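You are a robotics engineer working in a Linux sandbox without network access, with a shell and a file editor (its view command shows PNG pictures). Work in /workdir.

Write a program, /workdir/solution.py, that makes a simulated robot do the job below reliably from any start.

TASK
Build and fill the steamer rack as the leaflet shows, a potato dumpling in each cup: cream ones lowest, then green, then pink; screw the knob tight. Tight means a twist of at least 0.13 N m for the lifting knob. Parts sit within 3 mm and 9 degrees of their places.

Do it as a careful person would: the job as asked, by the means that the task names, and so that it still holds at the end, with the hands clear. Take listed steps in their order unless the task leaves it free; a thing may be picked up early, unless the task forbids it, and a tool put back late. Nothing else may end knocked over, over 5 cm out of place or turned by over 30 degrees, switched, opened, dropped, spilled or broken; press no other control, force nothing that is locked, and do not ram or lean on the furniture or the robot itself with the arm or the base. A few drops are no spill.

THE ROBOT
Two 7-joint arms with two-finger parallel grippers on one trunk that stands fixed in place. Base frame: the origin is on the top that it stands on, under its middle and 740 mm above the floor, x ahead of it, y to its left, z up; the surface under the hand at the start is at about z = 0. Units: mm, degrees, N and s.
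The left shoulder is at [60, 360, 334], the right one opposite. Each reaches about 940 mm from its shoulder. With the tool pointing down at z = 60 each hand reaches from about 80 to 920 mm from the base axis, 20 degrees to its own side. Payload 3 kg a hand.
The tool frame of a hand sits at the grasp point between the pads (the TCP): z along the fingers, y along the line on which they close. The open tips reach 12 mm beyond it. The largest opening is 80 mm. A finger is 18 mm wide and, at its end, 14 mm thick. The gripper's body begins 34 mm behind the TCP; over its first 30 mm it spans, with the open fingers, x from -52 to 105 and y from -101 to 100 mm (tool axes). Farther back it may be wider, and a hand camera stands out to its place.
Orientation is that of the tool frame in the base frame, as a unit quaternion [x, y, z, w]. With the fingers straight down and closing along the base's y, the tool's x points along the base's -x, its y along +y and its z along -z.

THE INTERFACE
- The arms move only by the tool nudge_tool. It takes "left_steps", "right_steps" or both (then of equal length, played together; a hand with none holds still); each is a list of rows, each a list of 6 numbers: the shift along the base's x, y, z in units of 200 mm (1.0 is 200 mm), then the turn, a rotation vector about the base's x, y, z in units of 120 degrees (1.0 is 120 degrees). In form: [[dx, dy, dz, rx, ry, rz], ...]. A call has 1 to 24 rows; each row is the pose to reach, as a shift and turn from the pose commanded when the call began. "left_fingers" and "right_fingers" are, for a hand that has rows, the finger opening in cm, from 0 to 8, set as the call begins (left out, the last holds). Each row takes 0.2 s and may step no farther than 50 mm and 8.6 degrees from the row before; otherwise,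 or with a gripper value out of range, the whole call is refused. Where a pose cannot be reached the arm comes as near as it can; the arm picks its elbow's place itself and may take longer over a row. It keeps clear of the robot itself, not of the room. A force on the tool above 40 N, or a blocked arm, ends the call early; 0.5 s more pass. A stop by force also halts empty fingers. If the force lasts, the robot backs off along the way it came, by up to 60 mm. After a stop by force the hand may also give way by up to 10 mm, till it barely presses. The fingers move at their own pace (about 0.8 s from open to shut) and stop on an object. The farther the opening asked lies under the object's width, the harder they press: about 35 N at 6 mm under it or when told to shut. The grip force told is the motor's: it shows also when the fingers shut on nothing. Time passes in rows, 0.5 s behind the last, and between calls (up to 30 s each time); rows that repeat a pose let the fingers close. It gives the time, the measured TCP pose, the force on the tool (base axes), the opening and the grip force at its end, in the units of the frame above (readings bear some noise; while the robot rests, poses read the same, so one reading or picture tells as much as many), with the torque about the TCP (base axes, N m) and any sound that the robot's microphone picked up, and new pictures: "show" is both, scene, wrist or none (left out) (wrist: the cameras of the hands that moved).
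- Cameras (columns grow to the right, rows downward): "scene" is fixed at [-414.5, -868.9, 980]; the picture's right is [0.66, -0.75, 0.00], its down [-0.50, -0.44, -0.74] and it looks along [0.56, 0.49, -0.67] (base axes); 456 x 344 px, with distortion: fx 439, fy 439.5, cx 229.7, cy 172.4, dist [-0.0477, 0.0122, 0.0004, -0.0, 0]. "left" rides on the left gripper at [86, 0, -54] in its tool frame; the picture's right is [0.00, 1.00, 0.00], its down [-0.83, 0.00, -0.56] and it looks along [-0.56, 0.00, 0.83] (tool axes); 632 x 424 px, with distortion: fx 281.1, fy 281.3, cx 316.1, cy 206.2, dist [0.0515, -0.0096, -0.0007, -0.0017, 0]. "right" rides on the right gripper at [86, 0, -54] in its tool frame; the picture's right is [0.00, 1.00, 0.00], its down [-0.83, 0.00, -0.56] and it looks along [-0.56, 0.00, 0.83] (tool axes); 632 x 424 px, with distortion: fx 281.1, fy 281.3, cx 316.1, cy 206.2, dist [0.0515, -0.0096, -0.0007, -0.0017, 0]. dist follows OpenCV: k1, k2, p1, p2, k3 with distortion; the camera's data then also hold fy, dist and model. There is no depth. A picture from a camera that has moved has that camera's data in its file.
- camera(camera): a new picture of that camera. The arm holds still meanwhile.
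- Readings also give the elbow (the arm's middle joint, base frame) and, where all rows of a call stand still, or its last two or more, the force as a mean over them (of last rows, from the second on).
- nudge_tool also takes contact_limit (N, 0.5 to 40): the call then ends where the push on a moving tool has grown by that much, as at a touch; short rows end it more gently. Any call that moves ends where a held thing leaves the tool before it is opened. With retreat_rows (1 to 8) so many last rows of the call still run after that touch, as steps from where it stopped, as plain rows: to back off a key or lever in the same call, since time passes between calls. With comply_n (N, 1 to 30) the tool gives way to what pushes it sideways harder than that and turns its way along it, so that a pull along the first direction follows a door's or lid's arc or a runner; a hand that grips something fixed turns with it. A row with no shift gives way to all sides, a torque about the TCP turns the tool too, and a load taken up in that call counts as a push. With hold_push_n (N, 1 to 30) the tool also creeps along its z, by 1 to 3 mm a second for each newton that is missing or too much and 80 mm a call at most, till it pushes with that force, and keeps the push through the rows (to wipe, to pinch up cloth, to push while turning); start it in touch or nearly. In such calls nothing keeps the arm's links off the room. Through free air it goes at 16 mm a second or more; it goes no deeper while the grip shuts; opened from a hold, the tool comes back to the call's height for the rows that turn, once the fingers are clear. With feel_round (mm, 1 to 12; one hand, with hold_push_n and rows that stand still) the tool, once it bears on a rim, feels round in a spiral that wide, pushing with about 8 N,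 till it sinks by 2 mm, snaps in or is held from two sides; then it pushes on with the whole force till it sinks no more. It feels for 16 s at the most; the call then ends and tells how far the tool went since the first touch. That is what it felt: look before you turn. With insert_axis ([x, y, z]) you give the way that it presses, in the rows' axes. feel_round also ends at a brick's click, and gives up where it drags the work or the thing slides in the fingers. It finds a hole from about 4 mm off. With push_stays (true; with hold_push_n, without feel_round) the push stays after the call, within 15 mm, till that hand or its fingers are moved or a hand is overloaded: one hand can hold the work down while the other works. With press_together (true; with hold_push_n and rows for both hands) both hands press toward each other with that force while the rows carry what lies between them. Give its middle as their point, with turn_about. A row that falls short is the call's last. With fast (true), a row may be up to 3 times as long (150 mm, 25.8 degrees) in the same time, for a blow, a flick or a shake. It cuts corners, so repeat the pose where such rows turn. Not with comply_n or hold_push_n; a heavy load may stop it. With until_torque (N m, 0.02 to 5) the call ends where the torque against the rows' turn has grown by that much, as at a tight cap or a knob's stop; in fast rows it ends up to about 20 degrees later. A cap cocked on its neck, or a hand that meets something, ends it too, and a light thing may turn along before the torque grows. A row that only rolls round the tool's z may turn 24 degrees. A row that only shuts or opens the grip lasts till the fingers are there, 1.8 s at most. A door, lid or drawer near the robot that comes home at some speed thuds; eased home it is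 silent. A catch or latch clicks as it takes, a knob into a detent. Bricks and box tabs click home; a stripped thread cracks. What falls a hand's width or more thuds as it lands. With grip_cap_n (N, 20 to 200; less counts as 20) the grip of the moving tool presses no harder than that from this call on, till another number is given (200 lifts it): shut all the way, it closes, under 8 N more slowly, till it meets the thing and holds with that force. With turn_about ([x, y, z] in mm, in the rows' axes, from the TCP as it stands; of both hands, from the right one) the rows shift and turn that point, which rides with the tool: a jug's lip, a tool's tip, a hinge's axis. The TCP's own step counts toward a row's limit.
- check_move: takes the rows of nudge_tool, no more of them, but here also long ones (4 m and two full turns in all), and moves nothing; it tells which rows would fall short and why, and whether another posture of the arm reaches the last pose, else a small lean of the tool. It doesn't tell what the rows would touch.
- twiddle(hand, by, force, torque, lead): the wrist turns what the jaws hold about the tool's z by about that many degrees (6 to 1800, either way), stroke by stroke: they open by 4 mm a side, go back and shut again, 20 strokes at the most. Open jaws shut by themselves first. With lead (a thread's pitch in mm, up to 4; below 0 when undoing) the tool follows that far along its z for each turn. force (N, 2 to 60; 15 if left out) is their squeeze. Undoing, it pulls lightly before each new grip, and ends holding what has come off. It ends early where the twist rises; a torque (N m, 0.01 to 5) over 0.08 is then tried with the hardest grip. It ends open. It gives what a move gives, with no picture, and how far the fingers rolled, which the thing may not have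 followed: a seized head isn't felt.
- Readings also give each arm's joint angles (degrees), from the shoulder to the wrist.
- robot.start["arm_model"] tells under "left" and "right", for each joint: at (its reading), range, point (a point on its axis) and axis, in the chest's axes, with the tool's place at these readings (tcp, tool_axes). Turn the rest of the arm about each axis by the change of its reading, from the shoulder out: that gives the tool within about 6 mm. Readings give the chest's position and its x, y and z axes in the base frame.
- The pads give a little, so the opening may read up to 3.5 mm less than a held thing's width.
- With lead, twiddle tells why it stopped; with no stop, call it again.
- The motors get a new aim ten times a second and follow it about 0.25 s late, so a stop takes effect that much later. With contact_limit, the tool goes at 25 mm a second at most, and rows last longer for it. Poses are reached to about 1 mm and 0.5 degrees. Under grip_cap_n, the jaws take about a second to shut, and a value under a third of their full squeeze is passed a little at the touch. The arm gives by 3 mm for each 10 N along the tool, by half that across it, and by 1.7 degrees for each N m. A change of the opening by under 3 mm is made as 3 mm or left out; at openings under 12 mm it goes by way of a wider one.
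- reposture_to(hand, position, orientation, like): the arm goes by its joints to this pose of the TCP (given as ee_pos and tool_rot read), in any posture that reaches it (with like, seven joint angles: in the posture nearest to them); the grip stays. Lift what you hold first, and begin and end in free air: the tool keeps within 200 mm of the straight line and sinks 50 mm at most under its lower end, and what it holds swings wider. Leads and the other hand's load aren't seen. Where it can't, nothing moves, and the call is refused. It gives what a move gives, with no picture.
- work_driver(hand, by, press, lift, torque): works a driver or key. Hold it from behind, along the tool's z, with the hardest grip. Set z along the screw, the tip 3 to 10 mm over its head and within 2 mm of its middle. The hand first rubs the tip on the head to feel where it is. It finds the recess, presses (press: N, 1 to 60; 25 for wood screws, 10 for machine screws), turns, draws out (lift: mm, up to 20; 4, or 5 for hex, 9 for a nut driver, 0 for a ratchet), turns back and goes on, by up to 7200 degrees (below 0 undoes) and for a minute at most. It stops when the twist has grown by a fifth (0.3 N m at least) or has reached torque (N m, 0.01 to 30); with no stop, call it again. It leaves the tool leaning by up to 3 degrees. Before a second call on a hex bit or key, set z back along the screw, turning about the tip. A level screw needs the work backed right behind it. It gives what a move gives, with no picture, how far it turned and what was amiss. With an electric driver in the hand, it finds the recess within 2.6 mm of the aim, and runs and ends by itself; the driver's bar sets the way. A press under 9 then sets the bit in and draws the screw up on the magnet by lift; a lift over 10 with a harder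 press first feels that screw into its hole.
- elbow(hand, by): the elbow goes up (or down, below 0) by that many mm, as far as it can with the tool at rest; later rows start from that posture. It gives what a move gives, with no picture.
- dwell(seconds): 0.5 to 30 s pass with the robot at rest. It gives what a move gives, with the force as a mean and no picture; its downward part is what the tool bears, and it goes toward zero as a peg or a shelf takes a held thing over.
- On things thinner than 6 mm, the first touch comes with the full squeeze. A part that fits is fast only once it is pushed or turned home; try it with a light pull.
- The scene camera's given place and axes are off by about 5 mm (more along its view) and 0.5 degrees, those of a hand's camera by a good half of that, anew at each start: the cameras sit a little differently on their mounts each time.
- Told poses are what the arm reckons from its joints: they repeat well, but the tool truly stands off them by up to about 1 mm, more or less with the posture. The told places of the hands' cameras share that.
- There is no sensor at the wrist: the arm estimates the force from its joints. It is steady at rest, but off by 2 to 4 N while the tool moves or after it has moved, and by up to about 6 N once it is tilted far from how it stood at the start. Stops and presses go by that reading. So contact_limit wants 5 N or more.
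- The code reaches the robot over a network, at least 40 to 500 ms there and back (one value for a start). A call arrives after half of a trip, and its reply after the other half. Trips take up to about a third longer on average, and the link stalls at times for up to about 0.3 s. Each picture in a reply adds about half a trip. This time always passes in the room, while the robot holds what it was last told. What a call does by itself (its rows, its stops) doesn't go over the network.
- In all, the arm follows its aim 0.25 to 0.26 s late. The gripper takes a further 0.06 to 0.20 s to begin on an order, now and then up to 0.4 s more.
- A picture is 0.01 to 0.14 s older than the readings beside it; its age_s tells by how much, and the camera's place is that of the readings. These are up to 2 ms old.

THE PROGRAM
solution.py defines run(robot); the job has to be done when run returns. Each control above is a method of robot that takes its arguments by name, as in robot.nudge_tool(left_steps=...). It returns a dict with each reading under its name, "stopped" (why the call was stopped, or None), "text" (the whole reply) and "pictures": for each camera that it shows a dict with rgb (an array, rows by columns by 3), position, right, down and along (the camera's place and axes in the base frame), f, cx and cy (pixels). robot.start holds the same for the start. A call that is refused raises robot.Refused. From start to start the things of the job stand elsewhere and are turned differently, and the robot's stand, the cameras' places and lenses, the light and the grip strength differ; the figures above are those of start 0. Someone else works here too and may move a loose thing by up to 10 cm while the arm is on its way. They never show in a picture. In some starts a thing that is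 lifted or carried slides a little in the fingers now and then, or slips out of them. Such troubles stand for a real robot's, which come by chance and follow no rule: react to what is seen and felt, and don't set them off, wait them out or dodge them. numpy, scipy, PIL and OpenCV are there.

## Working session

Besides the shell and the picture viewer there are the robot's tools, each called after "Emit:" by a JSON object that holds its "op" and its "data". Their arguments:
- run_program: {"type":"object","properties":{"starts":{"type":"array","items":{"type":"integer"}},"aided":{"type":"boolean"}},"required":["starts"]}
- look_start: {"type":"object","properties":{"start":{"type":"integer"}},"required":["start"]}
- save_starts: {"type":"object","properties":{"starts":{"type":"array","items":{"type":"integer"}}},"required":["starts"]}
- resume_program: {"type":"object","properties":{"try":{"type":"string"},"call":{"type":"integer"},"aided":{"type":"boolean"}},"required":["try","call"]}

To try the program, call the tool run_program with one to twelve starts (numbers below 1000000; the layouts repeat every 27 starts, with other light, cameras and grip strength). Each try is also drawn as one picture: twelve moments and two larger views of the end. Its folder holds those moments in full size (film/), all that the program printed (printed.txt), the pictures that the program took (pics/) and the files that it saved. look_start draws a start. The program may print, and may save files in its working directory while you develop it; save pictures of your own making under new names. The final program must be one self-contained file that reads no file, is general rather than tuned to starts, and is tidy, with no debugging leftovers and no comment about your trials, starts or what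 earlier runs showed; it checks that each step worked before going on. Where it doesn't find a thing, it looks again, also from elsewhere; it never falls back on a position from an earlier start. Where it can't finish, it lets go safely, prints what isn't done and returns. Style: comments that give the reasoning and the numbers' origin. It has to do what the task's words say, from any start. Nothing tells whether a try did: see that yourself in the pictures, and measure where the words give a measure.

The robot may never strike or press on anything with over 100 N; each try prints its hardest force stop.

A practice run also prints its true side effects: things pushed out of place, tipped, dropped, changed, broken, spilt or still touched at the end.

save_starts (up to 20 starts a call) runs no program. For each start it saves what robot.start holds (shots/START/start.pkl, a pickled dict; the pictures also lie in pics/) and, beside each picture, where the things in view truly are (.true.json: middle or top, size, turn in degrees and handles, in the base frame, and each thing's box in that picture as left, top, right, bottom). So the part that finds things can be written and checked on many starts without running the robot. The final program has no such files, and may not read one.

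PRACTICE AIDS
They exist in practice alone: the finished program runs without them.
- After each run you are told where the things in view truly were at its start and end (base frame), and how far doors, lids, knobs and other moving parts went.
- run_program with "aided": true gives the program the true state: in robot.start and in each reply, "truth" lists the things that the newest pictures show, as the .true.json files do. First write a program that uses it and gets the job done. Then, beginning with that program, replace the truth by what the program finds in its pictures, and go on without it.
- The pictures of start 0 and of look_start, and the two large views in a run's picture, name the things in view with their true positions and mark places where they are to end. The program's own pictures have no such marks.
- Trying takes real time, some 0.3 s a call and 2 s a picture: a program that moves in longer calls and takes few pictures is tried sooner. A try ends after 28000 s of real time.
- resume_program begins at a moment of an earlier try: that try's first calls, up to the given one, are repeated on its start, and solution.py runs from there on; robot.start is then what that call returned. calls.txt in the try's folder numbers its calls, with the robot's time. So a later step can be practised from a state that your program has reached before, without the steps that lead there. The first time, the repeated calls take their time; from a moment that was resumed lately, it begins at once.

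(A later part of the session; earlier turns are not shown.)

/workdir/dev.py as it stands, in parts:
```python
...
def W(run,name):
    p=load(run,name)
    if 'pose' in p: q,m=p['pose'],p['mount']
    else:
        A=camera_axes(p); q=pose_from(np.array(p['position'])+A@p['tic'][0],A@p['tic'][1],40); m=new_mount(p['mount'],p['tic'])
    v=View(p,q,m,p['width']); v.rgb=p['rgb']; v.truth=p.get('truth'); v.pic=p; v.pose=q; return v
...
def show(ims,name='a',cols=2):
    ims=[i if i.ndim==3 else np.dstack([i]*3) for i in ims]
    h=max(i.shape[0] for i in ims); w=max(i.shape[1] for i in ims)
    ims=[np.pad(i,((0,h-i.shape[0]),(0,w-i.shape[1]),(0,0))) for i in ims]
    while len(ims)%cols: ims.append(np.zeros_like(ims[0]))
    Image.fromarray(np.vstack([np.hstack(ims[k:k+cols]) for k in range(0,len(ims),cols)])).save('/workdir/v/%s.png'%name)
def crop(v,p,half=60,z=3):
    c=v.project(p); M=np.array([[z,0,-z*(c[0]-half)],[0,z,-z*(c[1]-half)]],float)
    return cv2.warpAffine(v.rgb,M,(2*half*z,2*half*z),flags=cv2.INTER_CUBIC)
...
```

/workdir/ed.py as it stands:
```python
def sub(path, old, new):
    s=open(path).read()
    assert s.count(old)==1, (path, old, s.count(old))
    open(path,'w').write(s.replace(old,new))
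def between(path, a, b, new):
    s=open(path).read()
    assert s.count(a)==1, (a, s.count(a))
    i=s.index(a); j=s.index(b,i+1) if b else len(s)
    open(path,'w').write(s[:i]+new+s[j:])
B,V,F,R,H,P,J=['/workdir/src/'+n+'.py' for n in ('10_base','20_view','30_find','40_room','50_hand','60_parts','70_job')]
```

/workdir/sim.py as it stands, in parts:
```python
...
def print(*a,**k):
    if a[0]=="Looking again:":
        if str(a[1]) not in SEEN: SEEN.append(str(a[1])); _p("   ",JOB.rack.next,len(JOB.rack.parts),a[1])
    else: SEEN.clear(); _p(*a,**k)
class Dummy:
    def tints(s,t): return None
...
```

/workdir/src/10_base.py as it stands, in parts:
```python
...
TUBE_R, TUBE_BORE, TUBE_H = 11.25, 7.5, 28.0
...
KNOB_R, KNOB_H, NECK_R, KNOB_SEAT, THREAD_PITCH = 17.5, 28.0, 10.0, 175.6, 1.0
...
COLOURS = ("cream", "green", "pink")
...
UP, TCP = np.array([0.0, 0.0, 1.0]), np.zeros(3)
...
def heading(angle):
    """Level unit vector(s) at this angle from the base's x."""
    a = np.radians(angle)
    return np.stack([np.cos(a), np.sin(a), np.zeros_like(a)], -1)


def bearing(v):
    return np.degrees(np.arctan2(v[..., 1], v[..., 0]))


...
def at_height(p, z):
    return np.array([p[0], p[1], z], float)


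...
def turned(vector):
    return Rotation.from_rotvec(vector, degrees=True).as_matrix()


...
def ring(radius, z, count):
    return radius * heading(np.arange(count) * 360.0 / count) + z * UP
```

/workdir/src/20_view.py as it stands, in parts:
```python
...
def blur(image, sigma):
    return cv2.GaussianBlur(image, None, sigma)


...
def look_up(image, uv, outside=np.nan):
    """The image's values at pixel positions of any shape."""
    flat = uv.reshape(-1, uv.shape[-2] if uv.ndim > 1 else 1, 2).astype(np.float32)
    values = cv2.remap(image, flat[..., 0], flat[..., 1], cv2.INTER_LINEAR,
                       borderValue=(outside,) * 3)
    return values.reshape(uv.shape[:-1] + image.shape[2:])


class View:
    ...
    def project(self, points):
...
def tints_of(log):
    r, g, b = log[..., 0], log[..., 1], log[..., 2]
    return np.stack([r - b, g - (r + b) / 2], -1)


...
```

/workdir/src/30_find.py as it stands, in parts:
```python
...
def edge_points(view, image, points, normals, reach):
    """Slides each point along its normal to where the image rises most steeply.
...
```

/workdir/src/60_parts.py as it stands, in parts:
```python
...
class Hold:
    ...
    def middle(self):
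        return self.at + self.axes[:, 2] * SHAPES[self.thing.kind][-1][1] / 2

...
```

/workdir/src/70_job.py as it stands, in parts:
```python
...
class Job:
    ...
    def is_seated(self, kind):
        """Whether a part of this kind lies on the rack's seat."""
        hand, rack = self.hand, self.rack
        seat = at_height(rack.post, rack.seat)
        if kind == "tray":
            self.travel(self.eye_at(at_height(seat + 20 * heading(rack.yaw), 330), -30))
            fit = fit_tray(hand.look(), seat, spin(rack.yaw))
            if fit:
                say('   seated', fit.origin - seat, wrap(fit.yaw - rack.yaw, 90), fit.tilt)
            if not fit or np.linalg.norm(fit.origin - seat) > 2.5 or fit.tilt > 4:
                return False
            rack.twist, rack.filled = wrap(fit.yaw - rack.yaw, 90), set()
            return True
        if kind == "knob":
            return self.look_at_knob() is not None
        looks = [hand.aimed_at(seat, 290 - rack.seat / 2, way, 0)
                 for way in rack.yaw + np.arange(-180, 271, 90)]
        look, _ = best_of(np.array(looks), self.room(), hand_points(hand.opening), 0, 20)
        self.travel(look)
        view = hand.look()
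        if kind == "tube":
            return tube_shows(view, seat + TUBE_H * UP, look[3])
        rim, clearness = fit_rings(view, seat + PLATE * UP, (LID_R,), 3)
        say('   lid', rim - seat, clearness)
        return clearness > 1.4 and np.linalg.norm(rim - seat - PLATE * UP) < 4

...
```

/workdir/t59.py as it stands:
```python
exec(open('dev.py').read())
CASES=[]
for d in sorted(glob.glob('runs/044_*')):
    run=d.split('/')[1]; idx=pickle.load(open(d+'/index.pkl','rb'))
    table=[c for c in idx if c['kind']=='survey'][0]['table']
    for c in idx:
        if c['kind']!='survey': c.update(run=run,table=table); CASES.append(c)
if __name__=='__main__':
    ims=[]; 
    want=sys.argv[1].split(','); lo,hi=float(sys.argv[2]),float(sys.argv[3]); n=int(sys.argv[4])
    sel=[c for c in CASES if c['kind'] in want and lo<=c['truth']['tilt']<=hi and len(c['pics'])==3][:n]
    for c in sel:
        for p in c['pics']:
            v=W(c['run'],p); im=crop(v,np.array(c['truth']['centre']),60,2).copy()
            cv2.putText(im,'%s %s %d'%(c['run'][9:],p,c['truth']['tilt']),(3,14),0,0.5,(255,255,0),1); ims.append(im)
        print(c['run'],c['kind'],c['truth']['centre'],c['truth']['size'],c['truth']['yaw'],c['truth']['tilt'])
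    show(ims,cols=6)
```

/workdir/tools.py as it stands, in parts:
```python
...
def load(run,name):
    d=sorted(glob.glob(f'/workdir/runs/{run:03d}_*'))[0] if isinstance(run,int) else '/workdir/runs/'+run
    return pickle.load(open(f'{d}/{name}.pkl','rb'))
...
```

View /workdir/v/b.png

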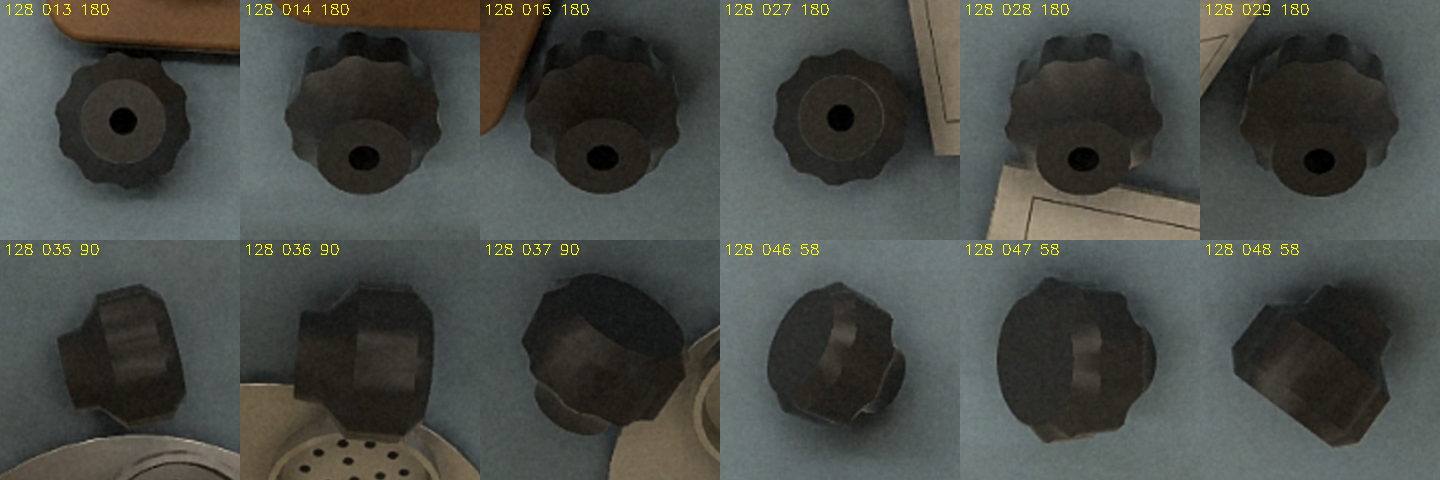

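View /workdir/v/a.png

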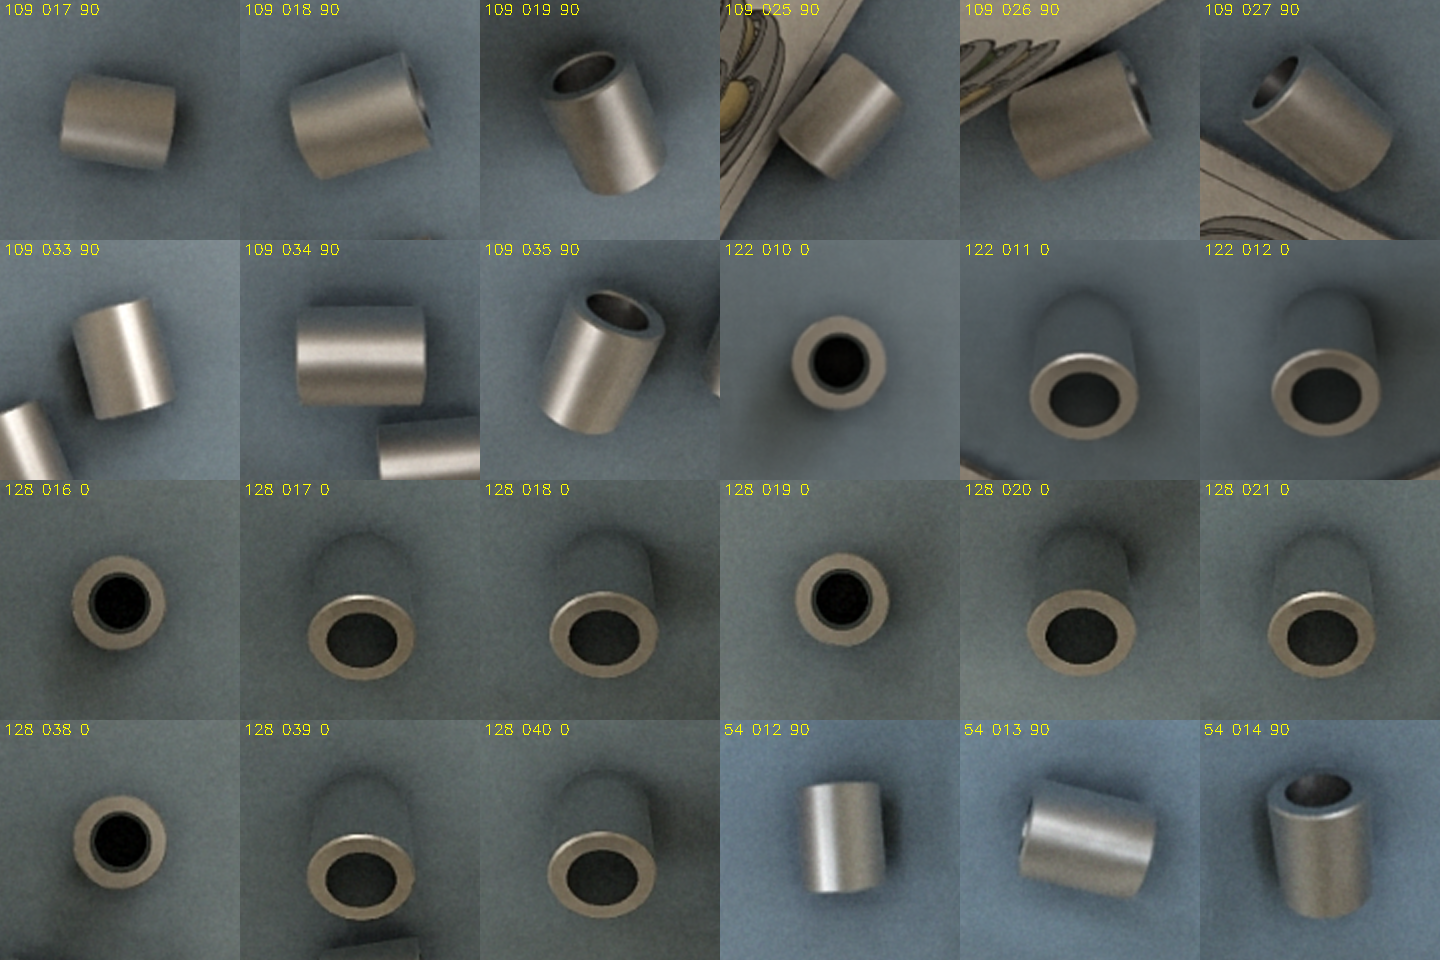

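```bash
cd /workdir; cp -r src src_044
cat > m1.py <<'EOF'
PROFILES = {"tube": [(TUBE_R, 0), (TUBE_R, TUBE_H)],
            "knob": [(NECK_R, 0), (KNOB_R, 13), (KNOB_R, 24), (14.5, KNOB_H)],
            **dict.fromkeys(COLOURS, [(10, 0), (15, 2.5), (18.5, 7), (20, 13), (18.8, 19), (15.5, 23.8), (10, 27.3), (3, 29)])}


def frame_along(axis):
    return Rotation.align_vectors([axis], [UP])[0].as_matrix()


def skin(kind):
    """Points on a small thing's convex hull, from its middle."""
    return np.vstack([ring(r, z - PROFILES[kind][-1][1] / 2, 24) for r, z in PROFILES[kind]])


def outline_of(pixels, count=48):
    """Evenly spaced points round the pixels' convex hull, and its normals there."""
    hull = cv2.convexHull(pixels.astype(np.float32))[:, 0]
    hull = np.vstack([hull, hull[0]])
    run = np.r_[0, np.cumsum(np.linalg.norm(np.diff(hull, axis=0), axis=1))]
    stations = np.linspace(0, run[-1], count + 1)
    corners = np.column_stack([np.interp(stations, run, hull[:, k]) for k in (0, 1)])
    way = np.diff(corners, axis=0)
    return corners[:-1] + way / 2, way[:, ::-1] * [1, -1] / np.linalg.norm(way, axis=1, keepdims=True)
EOF
cat > t60.py <<'EOF'
# learn the profiles from outlines
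exec(open('t59.py').read().split("if __name__")[0]); exec(open('m1.py').read())
def outline_pts(v,c,table,colour):
    t=v.tints(table); t=tints_of(blur(v.log,0.7))-table
    core=np.median(look_up(t,v.project(c+ring(7,0,12))),0)
    un=cv2.magnitude(t[...,0]-float(core[0]),3*(t[...,1]-float(core[1])))
    across=np.linalg.svd([c-v.eye])[2][1:]; n=ring(1,0,72)[:,:2]@across
    p,met=edge_points(v,un,c+17.5*n,n,6); return v.project(p)
def dist(px,pts):
    h=cv2.convexHull(px.astype(np.float32))[:,0].astype(float); e=np.roll(h,-1,0)-h; n=e[:,::-1]*[1,-1]/np.maximum(np.linalg.norm(e,axis=1,keepdims=True),1e-9)
    d=((pts[:,None]-h)*n).sum(2); 
    if ((h.mean(0)-h)*n).sum(1).mean()>0: d=-d
    return d.max(1)
def body(prof): return np.vstack([ring(r,z-14.5,40) for r,z in prof])
D=[c for c in CASES if c['kind'] in COLOURS and len(c['pics'])==3]
for c in D:
    c['v']=[W(c['run'],p) for p in c['pics']]; c['c']=np.array(c['truth']['centre'],float); c['o']=[outline_pts(v,c['c'],c['table'],c['kind']) for v in c['v']]
def res(c,B,x):
    a=heading(x[4])*np.sin(np.radians(x[3]))+UP*np.cos(np.radians(x[3])); P=B@frame_along(a).T+x[:3]
    return np.concatenate([dist(v.project(P),o)*np.linalg.norm(v.eye-x[:3])/v.K[0,0] for v,o in zip(c['v'],c['o'])])
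ang=np.radians([-90,-70,-50,-30,-10,10,30,50,70,90])
prof=np.array(PROFILES['pink'],float)
for it in range(3):
    B=body(prof)
    for c in D:
        t=c['truth']['tilt']; starts=[c['x'][4]] if 'x' in c else [0] if t in(0,180) else range(0,360,45)
        f=min((least_squares(lambda y:res(c,B,np.r_[y[:3],t,y[3]]),np.r_[c['c'],az],loss='cauchy',f_scale=0.4,diff_step=1e-3,x_scale=[1,1,1,10]) if 0 else least_squares(lambda y:res(c,B,np.r_[c['c']+y[:3]-100,t,y[3]-1000]),np.r_[100,100,100,az+1000.],loss='cauchy',f_scale=0.4,diff_step=5e-4) for az in starts),key=lambda f:f.cost)
        c['x']=np.r_[c['c']+f.x[:3]-100,t,f.x[3]-1000]; c['cost']=np.median(abs(f.fun))
    f=least_squares(lambda p:np.r_[np.concatenate([res(c,body(p.reshape(-1,2)-100),c['x']) for c in D]),0.3*(p-100-prof.ravel())],prof.ravel()+100,loss='cauchy',f_scale=0.4,diff_step=5e-4,max_nfev=6)
    prof=f.x.reshape(-1,2)-100; print(prof.round(1).tolist(),np.median(abs(f.fun)),flush=True)
for c in D: print(c['run'][9:],c['kind'],c['truth']['tilt'],c['x'][:3]-c['c'],round(c['x'][4]%360),c['truth']['yaw'],round(c['cost'],2))
pickle.dump({(c['run'],c['pics'][0]):c['x'] for c in D},open('t60.pkl','wb'))
EOF
time python t60.py
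```

```text
[[11.6, -0.1], [16.2, 3.4], [18.7, 7.6], [19.9, 13.2], [18.6, 19.7], [16.1, 23.3], [11.4, 27.5], [5.6, 29.1]] 0.1552050839683321
[[11.5, -0.4], [16.3, 3.3], [18.9, 7.9], [19.9, 13.4], [18.6, 19.7], [17.2, 22.1], [11.9, 27.5], [5.5, 29.3]] 0.14586532705555166
[[11.4, -0.6], [16.3, 3.2], [18.9, 8.0], [19.9, 13.3], [18.7, 19.5], [17.3, 22.1], [11.9, 27.6], [5.4, 29.4]] 0.1352388677028668
109 pink 180 [ 0.38 -1.1  -0.9 ] 2 53.0 0.17
109 green 0 [-0.43 -0.54  0.35] 0 -52.0 0.14
109 green 180 [ 0.09 -0.38 -1.52] 2 92.0 0.16
109 pink 0 [-726.46 -518.93  482.65] 0 -103.0 0.0
109 cream 85 [-2.16 -0.03  0.43] 161 -92.0 0.32
109 cream 0 [ -62.94 -634.99  789.19] 0 82.0 0.0
122 pink 180 [ 0.65  0.28 -1.02] 1 -119.0 0.11
122 green 0 [ 0.3  -0.06  0.58] 0 -101.0 0.16
122 cream 180 [ 0.68  0.9  -0.19] 359 -126.0 0.21
122 pink 180 [ 0.04 -0.01 -1.1 ] 2 -42.0 0.15
122 green 180 [ 0.8   0.7  -1.51] 1 -104.0 0.12
122 cream 180 [-0.24  0.03 -0.66] 1 104.0 0.21
122 cream 0 [-0.28 -0.03  1.86] 0 2.0 0.43
128 pink 130 [-0.26  1.17  0.04] 64 147.0 0.2
128 green 0 [-0.17  0.38  0.75] 0 51.0 0.15
128 pink 0 [-327.25 -116.13  953.64] 0 -58.0 0.0
128 green 66 [0.56 0.78 0.7 ] 10 101.0 0.14
128 cream 180 [-0.21 -0.01 -0.43] 2 -2.0 0.25
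128 cream 0 [-233.9    90.34  983.43] 0 95.0 0.0
54 pink 66 [-0.82  0.74  1.11] 99 58.0 0.15
54 green 0 [-0.41  0.17  0.7 ] 0 -80.0 0.21
54 pink 134 [-0.72 -0.74  0.02] 242 -91.0 0.19
54 pink 105 [0.67 0.43 0.36] 47 -85.0 0.13
54 cream 0 [ 117.95 -322.86  954.91] 0 88.0 0.0
54 cream 0 [-0.11  0.48  1.71] 0 65.0 0.27
54 cream 0 [-123.52 -244.19  977.3 ] 0 22.0 0.0
58 pink 105 [ 1.04 -0.12  0.32] 16 107.0 0.2
58 green 180 [-0.03  0.14 -1.02] 8 -23.0 0.23
58 green 180 [ 0.61  0.11 -1.32] 4 123.0 0.17
58 green 33 [ 0.78 -0.62  1.19] 0 -17.0 0.19
58 pink 134 [-0.73  0.53  0.05] 138 -130.0 0.17
58 cream 0 [ 0.05 -0.15  1.66] 0 -85.0 0.24
58 cream 0 [-239.52 -303.17  938.46] 0 14.0 0.0
58 cream 0 [-169.91 -310.27  951.24] 0 118.0 0.0
59 pink 180 [-0.37 -0.3  -1.51] 3 112.0 0.11
60 pink 97 [-1.28 -0.9   0.22] 197 -76.0 0.33
60 green 66 [0.46 0.56 0.34] 87 -19.0 0.18
60 green 0 [ 0.43 -0.19 -0.24] 0 -129.0 1.38
60 green 0 [-0.27  0.06  0.46] 0 47.0 0.16
60 cream 0 [ 0.19 -0.24  1.27] 0 -71.0 0.24
60 cream 180 [-0.21 -0.42 -0.12] 4 -74.0 0.24
64 pink 180 [ 1.81 -0.76 -0.46] 0 -89.0 0.14
64 green 0 [-0.07 -2.23  1.28] 0 -59.0 0.31
64 green 0 [-467.91 -491.86  754.41] 0 -106.0 0.0
64 pink 180 [-0.12 -1.31 -0.38] 2 104.0 0.14
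64 cream 0 [-0.33 -1.36  2.55] 0 -38.0 0.28
64 green 85 [-0.67 -0.83  0.75] 134 -121.0 0.22
64 pink 134 [-1.18 -0.68  0.61] 152 -49.0 0.17
64 cream 132 [-1.52 -0.28 -0.82] 127 114.0 0.48
real	0m35.538s
user	0m35.833s
sys	0m1.183s
```

```bash
cd /workdir; cat > m1.py <<'EOF'
from scipy.optimize import minimize
PROFILES = {"tube": [(TUBE_R, 0), (TUBE_R, TUBE_H)],
            "knob": [(NECK_R, 0), (KNOB_R, 13), (KNOB_R, 23), (14.5, KNOB_H)],
            **dict.fromkeys(COLOURS, [(11.4, 0), (16.3, 3.8), (18.9, 8.6), (19.9, 14), (18.7, 20), (16.5, 23.6), (11.9, 27.6), (5.4, 29.4)])}


def frame_along(axis):
    """Axes whose third is this one."""
    return turned([0, 0, bearing(axis)]) @ turned([0, np.degrees(np.arccos(np.clip(axis[2], -1, 1))), 0])


def skin(kind):
    """Points on a small thing's convex hull, from its middle."""
    return np.vstack([ring(r, z - PROFILES[kind][-1][1] / 2, 30) for r, z in PROFILES[kind]])


def outline_of(pixels, count=48):
    """Evenly spaced points round the pixels' convex hull, and its normals there."""
    hull = cv2.convexHull(pixels.astype(np.float32))[:, 0]
    hull = np.vstack([hull, hull[0]])
    run = np.r_[0, np.cumsum(np.linalg.norm(np.diff(hull, axis=0), axis=1))]
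    stations = np.linspace(0, run[-1], 2 * count + 1)
    points = np.column_stack([np.interp(stations, run, hull[:, k]) for k in (0, 1)])
    way = np.diff(points[::2], axis=0)
    return points[1::2], way[:, ::-1] * [1, -1] / np.linalg.norm(way, axis=1, keepdims=True)


def fit_outline(views, kind, guess, allr=False):
    """Middle and axis of a small thing that lies anyhow within 10 mm of the guess, and how
    clearly its outline shows in these views."""
    points = skin(kind)
    coarse, fine = ([np.gradient(blur(view.log, sigma), axis=(1, 0)) for view in views] for sigma in (2.5, 1.2))

    def strength(slopes, middle, frame, shifts=np.zeros((1, 3))):
        total = 0
        for view, (du, dv) in zip(views, slopes):
            pixels, normals = outline_of(view.project(points @ frame.T + middle))
            at = pixels + (view.project(middle + shifts) - view.project(middle))[:, None]
            across = look_up(du, at, 0) * normals[:, :1] + look_up(dv, at, 0) * normals[:, 1:]
            total = total + np.sqrt(np.linalg.norm(across, axis=2)).mean(1) / len(views)
        return total

    shifts = np.stack(np.meshgrid(*[np.linspace(-10, 10, 11)] * 3), -1).reshape(-1, 3)
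    frames = [frame_along(axis) for tilt in np.radians(np.arange(0, 181, 30))
              for axis in ring(np.sin(tilt), np.cos(tilt), max(round(14 * np.sin(tilt)), 1))]
    scores = np.array([strength(coarse, guess, frame, shifts) for frame in frames])
    fits = []
    for k in np.argsort(-scores.max(1))[:8]:
        def placed(x):
            return guess + shifts[scores[k].argmax()] + x[:3], frames[k] @ turned([8 * x[3], 8 * x[4], 0])
        fit = minimize(lambda x: -strength(fine, *placed(x))[0], np.zeros(5), method="Nelder-Mead",
                       options={"initial_simplex": np.eye(6, 5), "xatol": 0.1, "fatol": 1e-3})
        middle, frame = placed(fit.x)
        fits.append((middle, frame[:, 2], -fit.fun))
    if allr: return fits, np.median(scores)
    return max(fits, key=lambda fit: fit[2])
EOF
cat > t61.py <<'EOF'
exec(open('t59.py').read().split("if __name__")[0]); exec(open('m1.py').read())
import time
rng=np.random.default_rng(0); ims=[]
for c in CASES:
    if len(c['pics'])<3 or c['kind'] not in sys.argv[1].split(','): continue
    vs=[W(c['run'],p) for p in c['pics']]; C=np.array(c['truth']['centre'],float); t0=time.time()
    fits,typ=fit_outline(vs,c['kind'],at_height(C,17)+np.r_[rng.uniform(-5,5,2),0],True); fits.sort(key=lambda f:-f[2])
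    m,a,s=fits[0]; other=[f[2] for f in fits if (abs(f[1]@a) if c['kind']=='tube' else f[1]@a)<0.8]
    print(c['run'][9:],c['pics'][0],c['kind'],c['truth']['tilt'],'->',round(np.degrees(np.arccos(a[2]))),m-C,'s %.3f next %.3f typ %.3f'%(s,max(other,default=0),typ),'%.1fs'%(time.time()-t0))
    for v in vs:
        im=crop(v,C,60,2).copy(); px,_=outline_of(v.project(skin(c['kind'])@frame_along(a).T+m))
        for p in (px-v.project(C)+60)*2: cv2.circle(im,tuple(int(round(x)) for x in p),1,(255,255,0),-1)
        ims.append(im)
show(ims[:24],cols=6)
EOF
python t61.py knob,tube
```

```text
109 017 tube 90 -> 95 [ 0.59  2.53 -3.29] s 0.285 next 0.265 typ 0.146 1.1s
109 025 tube 90 -> 91 [ 4.51 -1.09  3.85] s 0.380 next 0.334 typ 0.152 1.1s
109 033 tube 90 -> 92 [ 2.42  1.17 -4.76] s 0.331 next 0.300 typ 0.181 1.1s
122 010 tube 0 -> 172 [ 1.31  1.36 -5.28] s 0.332 next 0.295 typ 0.164 1.4s
128 013 knob 180 -> 179 [0.04 0.7  0.36] s 0.486 next 0.434 typ 0.197 1.2s
128 016 tube 0 -> 8 [ 1.45  1.63 -5.22] s 0.337 next 0.000 typ 0.149 1.2s
128 019 tube 0 -> 1 [ 0.22  0.37 -4.83] s 0.348 next 0.000 typ 0.152 1.2s
128 027 knob 180 -> 179 [0.05 0.58 0.14] s 0.435 next 0.385 typ 0.181 1.6s
128 035 knob 90 -> 91 [ 0.16 -0.42 -0.16] s 0.475 next 0.380 typ 0.167 1.3s
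128 038 tube 0 -> 177 [-1.6   4.11  0.21] s 0.300 next 0.274 typ 0.161 1.2s
128 046 knob 58 -> 55 [ 0.03  0.5  -0.16] s 0.499 next 0.426 typ 0.153 1.4s
54 012 tube 90 -> 96 [ 3.35  2.29 -4.81] s 0.309 next 0.286 typ 0.153 1.3s
54 025 tube 90 -> 92 [ 4.3  -0.54  6.98] s 0.322 next 0.286 typ 0.162 1.3s
54 033 tube 90 -> 96 [ 4.55 -0.61  0.74] s 0.310 next 0.270 typ 0.155 1.2s
58 013 tube 90 -> 85 [4.38 1.68 0.82] s 0.323 next 0.301 typ 0.169 1.5s
60 010 tube 90 -> 88 [ 1.13  0.14 -0.11] s 0.502 next 0.418 typ 0.203 1.4s
64 010 tube 90 -> 88 [ 3.56 -1.68  5.3 ] s 0.315 next 0.306 typ 0.149 1.2s
```

View /workdir/v/a.png

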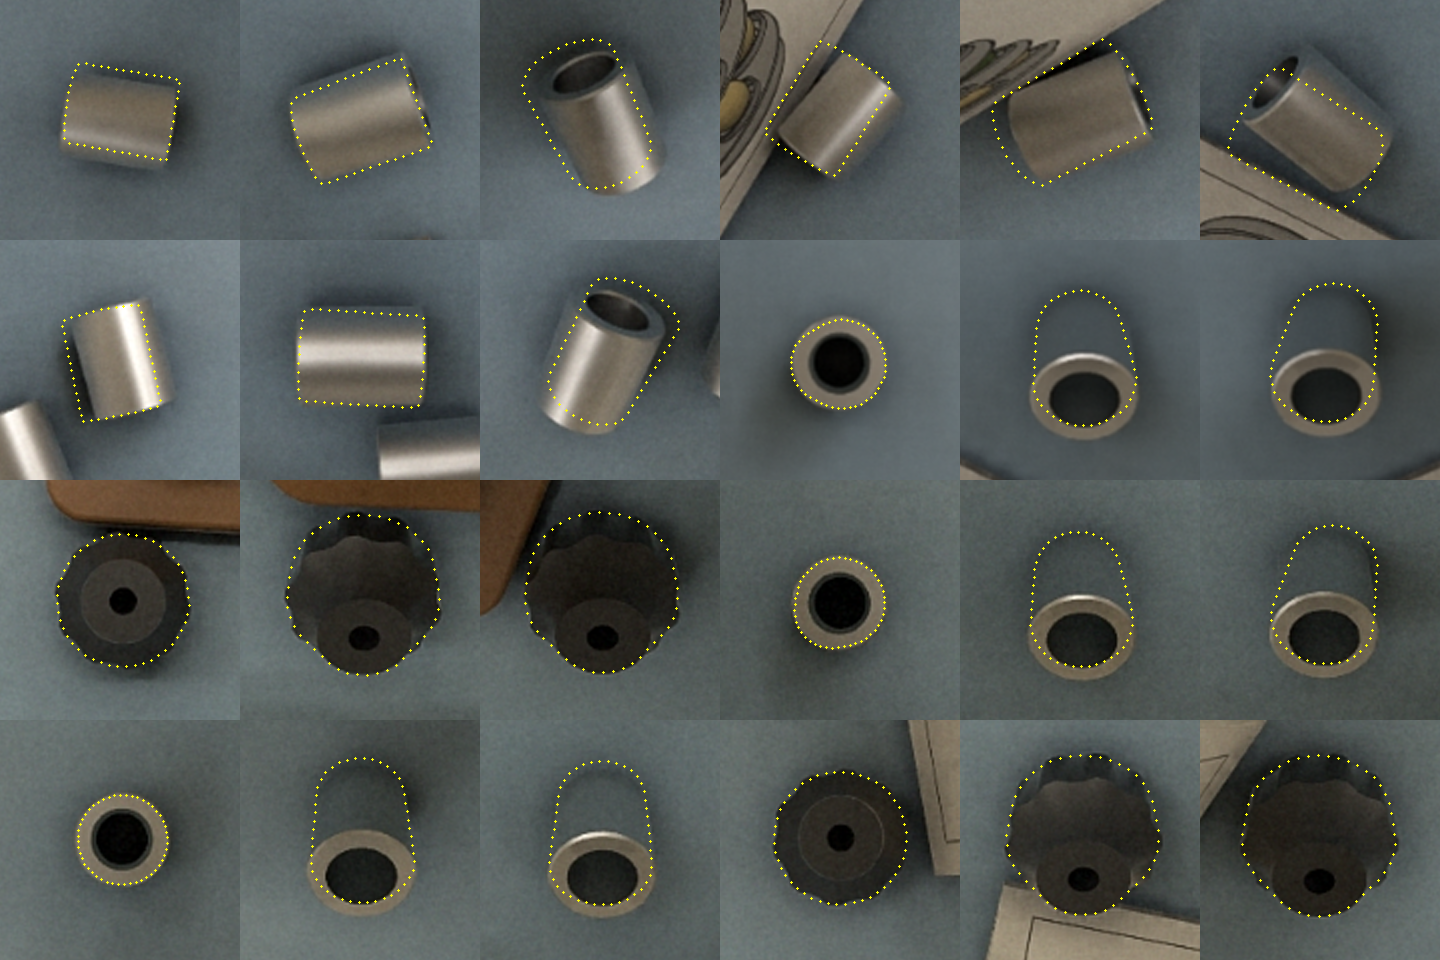

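```bash
cd /workdir; python - <<'EOF'
from ed import *
sub('m1.py','''    coarse, fine = ([np.gradient(blur(view.log, sigma), axis=(1, 0)) for view in views] for sigma in (2.5, 1.2))
''','''    images = [np.dstack([GW * view.grey, tints_of(view.log)]) for view in views]
    coarse, fine = ([np.gradient(blur(image, sigma), axis=(1, 0)) for image in images] for sigma in (2.5, 1.2))
''')
sub('m1.py','''            at = pixels + (view''','''            if kind == "tube":
                end = frame[:, 2] * np.sign(frame[:, 2] @ (view.eye - middle)) * TUBE_H / 2
                bore = outline_of(view.project(ring(TUBE_BORE, 0, 30) @ frame.T + middle + end), NB)
                pixels, normals = np.vstack([pixels, bore[0]]), np.vstack([normals, bore[1]])
            at = pixels + (view''')
s=open('m1.py').read(); open('m1.py','w').write("GW=float(os.environ.get('GW',0.3)); NB=int(os.environ.get('NB',24))\n"+s)
EOF
for g in 0.15 0.4; do GW=$g python t61.py knob,tube; echo; done
```

```text
109 017 tube 90 -> 87 [-1.17 -0.48 -0.31] s 0.201 next 0.000 typ 0.074 2.7s
109 025 tube 90 -> 96 [ 0.51  0.12 -0.64] s 0.211 next 0.000 typ 0.072 2.5s
109 033 tube 90 -> 94 [-0.3  -0.91 -0.54] s 0.216 next 0.000 typ 0.083 2.5s
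122 010 tube 0 -> 2 [0.06 1.09 0.01] s 0.212 next 0.000 typ 0.074 4.3s
128 013 knob 180 -> 179 [0.21 0.57 0.09] s 0.207 next 0.200 typ 0.091 1.7s
128 016 tube 0 -> 178 [-0.19  0.82  0.27] s 0.220 next 0.000 typ 0.074 2.8s
128 019 tube 0 -> 179 [ 0.03  0.4  -0.02] s 0.220 next 0.000 typ 0.075 2.8s
128 027 knob 180 -> 179 [0.19 0.68 0.08] s 0.193 next 0.180 typ 0.080 1.2s
128 035 knob 90 -> 91 [ 0.31 -0.22 -0.55] s 0.193 next 0.159 typ 0.075 1.7s
128 038 tube 0 -> 179 [-0.13  0.44  0.43] s 0.220 next 0.000 typ 0.076 2.1s
128 046 knob 58 -> 58 [ 0.14  0.42 -0.01] s 0.196 next 0.169 typ 0.067 1.7s
54 012 tube 90 -> 94 [ 0.01  1.36 -0.71] s 0.215 next 0.000 typ 0.077 2.7s
54 025 tube 90 -> 88 [0.06 0.27 0.53] s 0.221 next 0.000 typ 0.081 2.2s
54 033 tube 90 -> 95 [ 1.11 -0.84 -0.62] s 0.218 next 0.140 typ 0.074 2.6s
58 013 tube 90 -> 85 [ 1.59 -0.12 -0.11] s 0.211 next 0.000 typ 0.077 2.7s
60 010 tube 90 -> 96 [0.47 1.19 1.96] s 0.308 next 0.215 typ 0.110 2.0s
64 010 tube 90 -> 90 [-0.18 -1.62  0.88] s 0.204 next 0.000 typ 0.072 2.4s

109 017 tube 90 -> 95 [ 0.05 -0.57 -0.39] s 0.231 next 0.000 typ 0.089 2.8s
109 025 tube 90 -> 85 [ 0.57  0.13 -0.63] s 0.267 next 0.000 typ 0.089 2.6s
109 033 tube 90 -> 94 [-1.02  0.41  0.06] s 0.255 next 0.169 typ 0.104 2.0s
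122 010 tube 0 -> 179 [ 0.13  1.12 -0.05] s 0.264 next 0.000 typ 0.094 2.3s
128 013 knob 180 -> 179 [-0.01  0.64  0.27] s 0.260 next 0.246 typ 0.113 1.1s
128 016 tube 0 -> 1 [-0.05  0.8   0.09] s 0.275 next 0.000 typ 0.090 2.7s
128 019 tube 0 -> 1 [ 0.06  0.5  -0.11] s 0.274 next 0.000 typ 0.092 2.2s
128 027 knob 180 -> 179 [0.13 0.64 0.07] s 0.241 next 0.220 typ 0.102 1.4s
128 035 knob 90 -> 91 [ 0.25 -0.35 -0.35] s 0.253 next 0.203 typ 0.094 1.2s
128 038 tube 0 -> 179 [-0.11  0.43  0.31] s 0.278 next 0.000 typ 0.094 2.7s
128 046 knob 58 -> 58 [ 0.02  0.34 -0.1 ] s 0.260 next 0.223 typ 0.085 1.9s
54 012 tube 90 -> 87 [-0.06  1.33 -0.63] s 0.244 next 0.000 typ 0.093 2.9s
54 025 tube 90 -> 88 [0.04 0.27 0.56] s 0.258 next 0.000 typ 0.097 3.2s
54 033 tube 90 -> 94 [ 0.94 -0.7  -0.4 ] s 0.245 next 0.169 typ 0.092 3.2s
58 013 tube 90 -> 94 [ 1.46 -0.07 -0.04] s 0.246 next 0.000 typ 0.096 2.9s
60 010 tube 90 -> 96 [0.46 1.12 1.78] s 0.336 next 0.236 typ 0.127 2.9s
64 010 tube 90 -> 92 [-0.19 -1.44  0.84] s 0.247 next 0.000 typ 0.089 2.9s
```

```bash
cd /workdir; python - <<'EOF'
from ed import *
between('m1.py','    def strength(slopes','    shifts = np.stack','''    def strength(slopes, middle, frame, shifts=np.zeros((1, 3))):
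        total = 0
        for view, (du, dv) in zip(views, slopes):
            moves = (view.project(middle + shifts) - view.project(middle))[:, None]

            def rise(body, count):
                pixels, normals = outline_of(view.project(body @ frame.T + middle), count)
                return (look_up(du, pixels + moves, 0) * normals[:, :1]
                        + look_up(dv, pixels + moves, 0) * normals[:, 1:])

            total = total + np.sqrt(np.linalg.norm(rise(points, 48), axis=2)).mean(1)
            for radius, z in HOLES.get(kind, ()):
                if z * frame[:, 2] @ (view.eye - middle) > z * z:
                    dark = rise(ring(radius, z, 16), 16)[..., 0]
                    total = total + 0.5 * (np.sign(dark) * np.sqrt(abs(dark))).mean(1)
        return total / len(views)

''')
sub('m1.py','def frame_along','HOLES = {"tube": [(TUBE_BORE, -TUBE_H / 2), (TUBE_BORE, TUBE_H / 2)], "knob": [(3.2, -KNOB_H / 2)]}\n\n\ndef frame_along')
EOF
GW=0.5 python t61.py knob,tube > /tmp/a.txt & GW=0.5 python t61.py cream,green,pink; wait; cat /tmp/a.txt
```

```text
109 043 pink 180 -> 8 [ 0.18 -1.21  0.92] s 0.411 next 0.410 typ 0.121 2.0s
109 048 green 0 -> 2 [-0.4  -0.43  0.03] s 0.420 next 0.420 typ 0.114 1.7s
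109 054 green 180 -> 174 [ 0.1  -0.4  -1.18] s 0.419 next 0.419 typ 0.120 1.7s
109 063 pink 0 -> 4 [-1.41 -0.89  0.39] s 0.417 next 0.416 typ 0.112 1.5s
109 074 cream 85 -> 85 [-2.01 -0.06  0.54] s 0.348 next 0.346 typ 0.102 1.4s
109 079 cream 0 -> 9 [-0.27 -1.5   0.68] s 0.363 next 0.362 typ 0.117 1.5s
122 035 pink 180 -> 3 [0.57 0.35 0.88] s 0.411 next 0.411 typ 0.103 1.7s
122 041 green 0 -> 176 [ 0.36  0.01 -1.26] s 0.419 next 0.419 typ 0.119 1.4s
122 047 cream 180 -> 170 [ 0.7   0.87 -0.12] s 0.376 next 0.376 typ 0.116 1.4s
122 052 pink 180 -> 168 [ 0.09  0.13 -0.91] s 0.371 next 0.371 typ 0.112 1.4s
122 057 green 180 -> 179 [ 0.78  0.7  -1.23] s 0.429 next 0.428 typ 0.108 1.5s
122 064 cream 180 -> 170 [-0.19  0.05 -0.43] s 0.365 next 0.365 typ 0.105 1.4s
122 069 cream 0 -> 171 [ 0.06  0.19 -0.82] s 0.358 next 0.357 typ 0.117 1.4s
128 056 pink 130 -> 42 [-0.91  0.12  1.25] s 0.381 next 0.379 typ 0.119 1.4s
128 061 green 0 -> 2 [-0.06  0.39  0.48] s 0.432 next 0.432 typ 0.125 1.6s
128 066 pink 0 -> 2 [-0.39 -0.16  0.64] s 0.420 next 0.419 typ 0.116 1.5s
128 071 green 66 -> 65 [0.43 0.76 0.77] s 0.422 next 0.413 typ 0.123 1.4s
128 084 cream 180 -> 10 [-0.37 -0.17  1.17] s 0.364 next 0.364 typ 0.107 1.4s
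128 093 cream 0 -> 7 [-0.44  0.26  0.99] s 0.376 next 0.376 typ 0.108 1.3s
54 043 pink 66 -> 61 [-0.8   0.65  1.35] s 0.402 next 0.397 typ 0.113 1.4s
54 048 green 0 -> 5 [-0.23  0.26  0.34] s 0.399 next 0.398 typ 0.128 1.4s
54 058 pink 134 -> 138 [-0.68 -0.48 -0.05] s 0.392 next 0.387 typ 0.114 1.3s
54 065 pink 105 -> 106 [0.49 0.25 0.51] s 0.396 next 0.393 typ 0.111 1.4s
54 070 cream 0 -> 174 [-0.12 -0.48 -0.67] s 0.370 next 0.369 typ 0.105 1.4s
54 075 cream 0 -> 11 [0.1  0.53 0.99] s 0.386 next 0.385 typ 0.127 1.4s
54 080 cream 0 -> 3 [-0.09 -0.29  0.94] s 0.375 next 0.375 typ 0.107 1.5s
58 038 pink 105 -> 109 [ 0.85 -0.19  0.27] s 0.381 next 0.379 typ 0.121 1.4s
58 043 green 180 -> 4 [-0.01 -0.    1.  ] s 0.423 next 0.423 typ 0.138 1.3s
58 052 green 180 -> 3 [0.68 0.08 0.52] s 0.401 next 0.000 typ 0.122 1.4s
58 057 green 33 -> 30 [ 0.65 -0.44  1.09] s 0.414 next 0.413 typ 0.130 1.7s
58 062 pink 134 -> 138 [-0.63  0.39 -0.04] s 0.394 next 0.390 typ 0.115 1.3s
58 068 cream 0 -> 9 [-0.07  0.02  1.17] s 0.361 next 0.360 typ 0.104 1.4s
58 073 cream 0 -> 8 [-0.41 -0.54  1.42] s 0.362 next 0.361 typ 0.105 1.2s
58 078 cream 0 -> 7 [-0.2  -0.52  1.11] s 0.359 next 0.358 typ 0.113 1.3s
59 039 pink 180 -> 9 [-0.51 -0.52  0.36] s 0.374 next 0.374 typ 0.107 1.6s
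60 038 pink 97 -> 102 [-1.09 -0.79 -0.06] s 0.355 next 0.352 typ 0.122 1.8s
60 043 green 66 -> 66 [0.46 0.41 0.44] s 0.381 next 0.377 typ 0.125 1.4s
60 049 green 0 -> 158 [-2.27 -0.08  0.94] s 0.250 next 0.249 typ 0.114 1.3s
60 054 green 0 -> 2 [-0.22  0.11  0.28] s 0.409 next 0.409 typ 0.126 1.5s
60 059 cream 0 -> 10 [ 0.12 -0.11  0.59] s 0.359 next 0.359 typ 0.105 1.4s
60 067 cream 180 -> 168 [-0.08 -0.22 -0.22] s 0.363 next 0.362 typ 0.112 1.5s
64 035 pink 180 -> 176 [ 1.71 -0.82 -0.05] s 0.400 next 0.400 typ 0.116 1.3s
64 040 green 0 -> 5 [-0.01 -2.12  1.02] s 0.401 next 0.401 typ 0.117 1.4s
64 045 green 0 -> 5 [-1.22 -1.02  1.62] s 0.321 next 0.321 typ 0.122 1.4s
64 051 pink 180 -> 10 [-0.37 -1.37  1.41] s 0.402 next 0.401 typ 0.112 1.3s
64 056 cream 0 -> 8 [ 0.1  -0.97  1.13] s 0.334 next 0.334 typ 0.112 1.4s
64 061 green 85 -> 86 [-0.44 -0.93  0.9 ] s 0.394 next 0.388 typ 0.101 1.3s
64 066 pink 134 -> 139 [-0.85 -0.7   0.51] s 0.403 next 0.401 typ 0.111 1.4s
64 071 cream 132 -> 41 [-1.07 -1.99  0.99] s 0.297 next 0.296 typ 0.114 1.3s
109 017 tube 90 -> 89 [-1.09 -0.67 -0.1 ] s 0.302 next 0.000 typ 0.095 2.7s
109 025 tube 90 -> 90 [ 0.12 -0.73 -0.41] s 0.338 next 0.236 typ 0.095 2.0s
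109 033 tube 90 -> 88 [-0.51 -0.63 -0.05] s 0.308 next 0.196 typ 0.112 2.1s
122 010 tube 0 -> 179 [ 0.23  1.11 -0.1 ] s 0.426 next 0.000 typ 0.102 2.6s
128 013 knob 180 -> 180 [0.01 0.66 0.44] s 0.524 next 0.315 typ 0.122 2.6s
128 016 tube 0 -> 0 [0.11 0.87 0.16] s 0.441 next 0.000 typ 0.095 2.6s
128 019 tube 0 -> 1 [ 0.02  0.53 -0.09] s 0.440 next 0.000 typ 0.097 2.5s
128 027 knob 180 -> 180 [0.01 0.67 0.33] s 0.496 next 0.275 typ 0.111 2.8s
128 035 knob 90 -> 92 [ 0.47 -0.08 -0.08] s 0.271 next 0.262 typ 0.103 2.3s
128 038 tube 0 -> 1 [-0.05  0.44  0.32] s 0.448 next 0.000 typ 0.101 3.7s
128 046 knob 58 -> 58 [0.14 0.35 0.27] s 0.281 next 0.275 typ 0.094 2.2s
54 012 tube 90 -> 88 [-0.04  0.45 -0.65] s 0.293 next 0.000 typ 0.099 2.0s
54 025 tube 90 -> 89 [0.   0.18 0.64] s 0.302 next 0.000 typ 0.103 1.9s
54 033 tube 90 -> 77 [0.34 1.81 1.23] s 0.285 next 0.000 typ 0.098 2.0s
58 013 tube 90 -> 89 [1.09 0.4  0.12] s 0.290 next 0.224 typ 0.103 1.9s
60 010 tube 90 -> 87 [0.75 0.68 1.  ] s 0.354 next 0.000 typ 0.132 1.6s
64 010 tube 90 -> 89 [-0.2  -1.5   0.86] s 0.321 next 0.211 typ 0.094 1.8s
```

```bash
cd /workdir; python - <<'EOF'
from ed import *
sub('m1.py','''                    total = total + 0.5 * (np.sign(dark) * np.sqrt(abs(dark))).mean(1)''','''                    total = total + 0.5 * np.sort(np.sign(dark) * np.sqrt(abs(dark)))[:, :10].mean(1)''')
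EOF
GW=0.5 python t61.py knob,tube > /tmp/a.txt &
cat > t62.py <<'EOF'
exec(open('dev.py').read())
SUR=[]
for d in sorted(glob.glob('runs/044_*')):
    for c in pickle.load(open(d+'/index.pkl','rb')):
        if c['kind']=='survey': c['run']=d.split('/')[1]; SUR.append(c)
if __name__=='__main__':
    print([(k,c['run'][9:],len(c['pics'])) for k,c in enumerate(SUR)])
    c=SUR[int(sys.argv[1])]; show([W(c['run'],p).rgb for p in c['pics']],cols=3)
    print([(k,at[:2].round()) for k,at in c['things'] if k in('tube','knob')])
EOF
python t62.py 0; wait; cat /tmp/a.txt
```

```text
[(0, '109', 5), (1, '109', 5), (2, '109', 5), (3, '109', 5), (4, '109', 5), (5, '122', 5), (6, '122', 5), (7, '122', 5), (8, '122', 5), (9, '122', 5), (10, '128', 5), (11, '128', 5), (12, '128', 5), (13, '128', 5), (14, '128', 5), (15, '54', 5), (16, '54', 5), (17, '54', 5), (18, '54', 5), (19, '54', 5), (20, '58', 5), (21, '58', 5), (22, '58', 5), (23, '58', 5), (24, '58', 5), (25, '59', 5), (26, '59', 5), (27, '59', 5), (28, '59', 5), (29, '59', 5), (30, '60', 5), (31, '60', 5), (32, '60', 5), (33, '60', 5), (34, '60', 5), (35, '64', 5), (36, '64', 5), (37, '64', 5), (38, '64', 5), (39, '64', 5)]
[('tube', array([ 193., -208.])), ('tube', array([ 299., -311.]))]
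109 017 tube 90 -> 92 [-1.17 -0.53 -0.07] s 0.286 next 0.000 typ 0.078 1.8s
109 025 tube 90 -> 89 [ 0.25 -0.7  -0.21] s 0.312 next 0.211 typ 0.076 1.7s
109 033 tube 90 -> 88 [-0.55 -0.65 -0.06] s 0.302 next 0.183 typ 0.090 1.6s
122 010 tube 0 -> 179 [ 0.14  1.04 -0.01] s 0.416 next 0.000 typ 0.084 2.0s
128 013 knob 180 -> 180 [0.02 0.66 0.45] s 0.515 next 0.293 typ 0.111 2.1s
128 016 tube 0 -> 179 [0.06 0.78 0.21] s 0.430 next 0.000 typ 0.077 2.4s
128 019 tube 0 -> 179 [-0.01  0.45 -0.09] s 0.433 next 0.000 typ 0.079 2.4s
128 027 knob 180 -> 180 [0.05 0.61 0.2 ] s 0.487 next 0.251 typ 0.102 2.3s
128 035 knob 90 -> 91 [ 0.21 -0.36 -0.2 ] s 0.275 next 0.235 typ 0.094 1.5s
128 038 tube 0 -> 0 [-0.    0.47  0.42] s 0.436 next 0.000 typ 0.083 2.5s
128 046 knob 58 -> 58 [-0.08  0.31 -0.12] s 0.284 next 0.258 typ 0.085 1.6s
54 012 tube 90 -> 92 [-0.24  0.31 -0.08] s 0.272 next 0.000 typ 0.081 1.8s
54 025 tube 90 -> 89 [-0.01  0.18  0.69] s 0.290 next 0.000 typ 0.084 1.9s
54 033 tube 90 -> 91 [ 0.88 -0.25 -0.37] s 0.275 next 0.000 typ 0.079 1.9s
58 013 tube 90 -> 91 [1.04 0.39 0.15] s 0.283 next 0.000 typ 0.083 1.7s
60 010 tube 90 -> 92 [1.06 0.08 0.66] s 0.337 next 0.000 typ 0.106 1.6s
64 010 tube 90 -> 94 [-0.13 -1.39  1.14] s 0.285 next 0.188 typ 0.077 1.8s
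```

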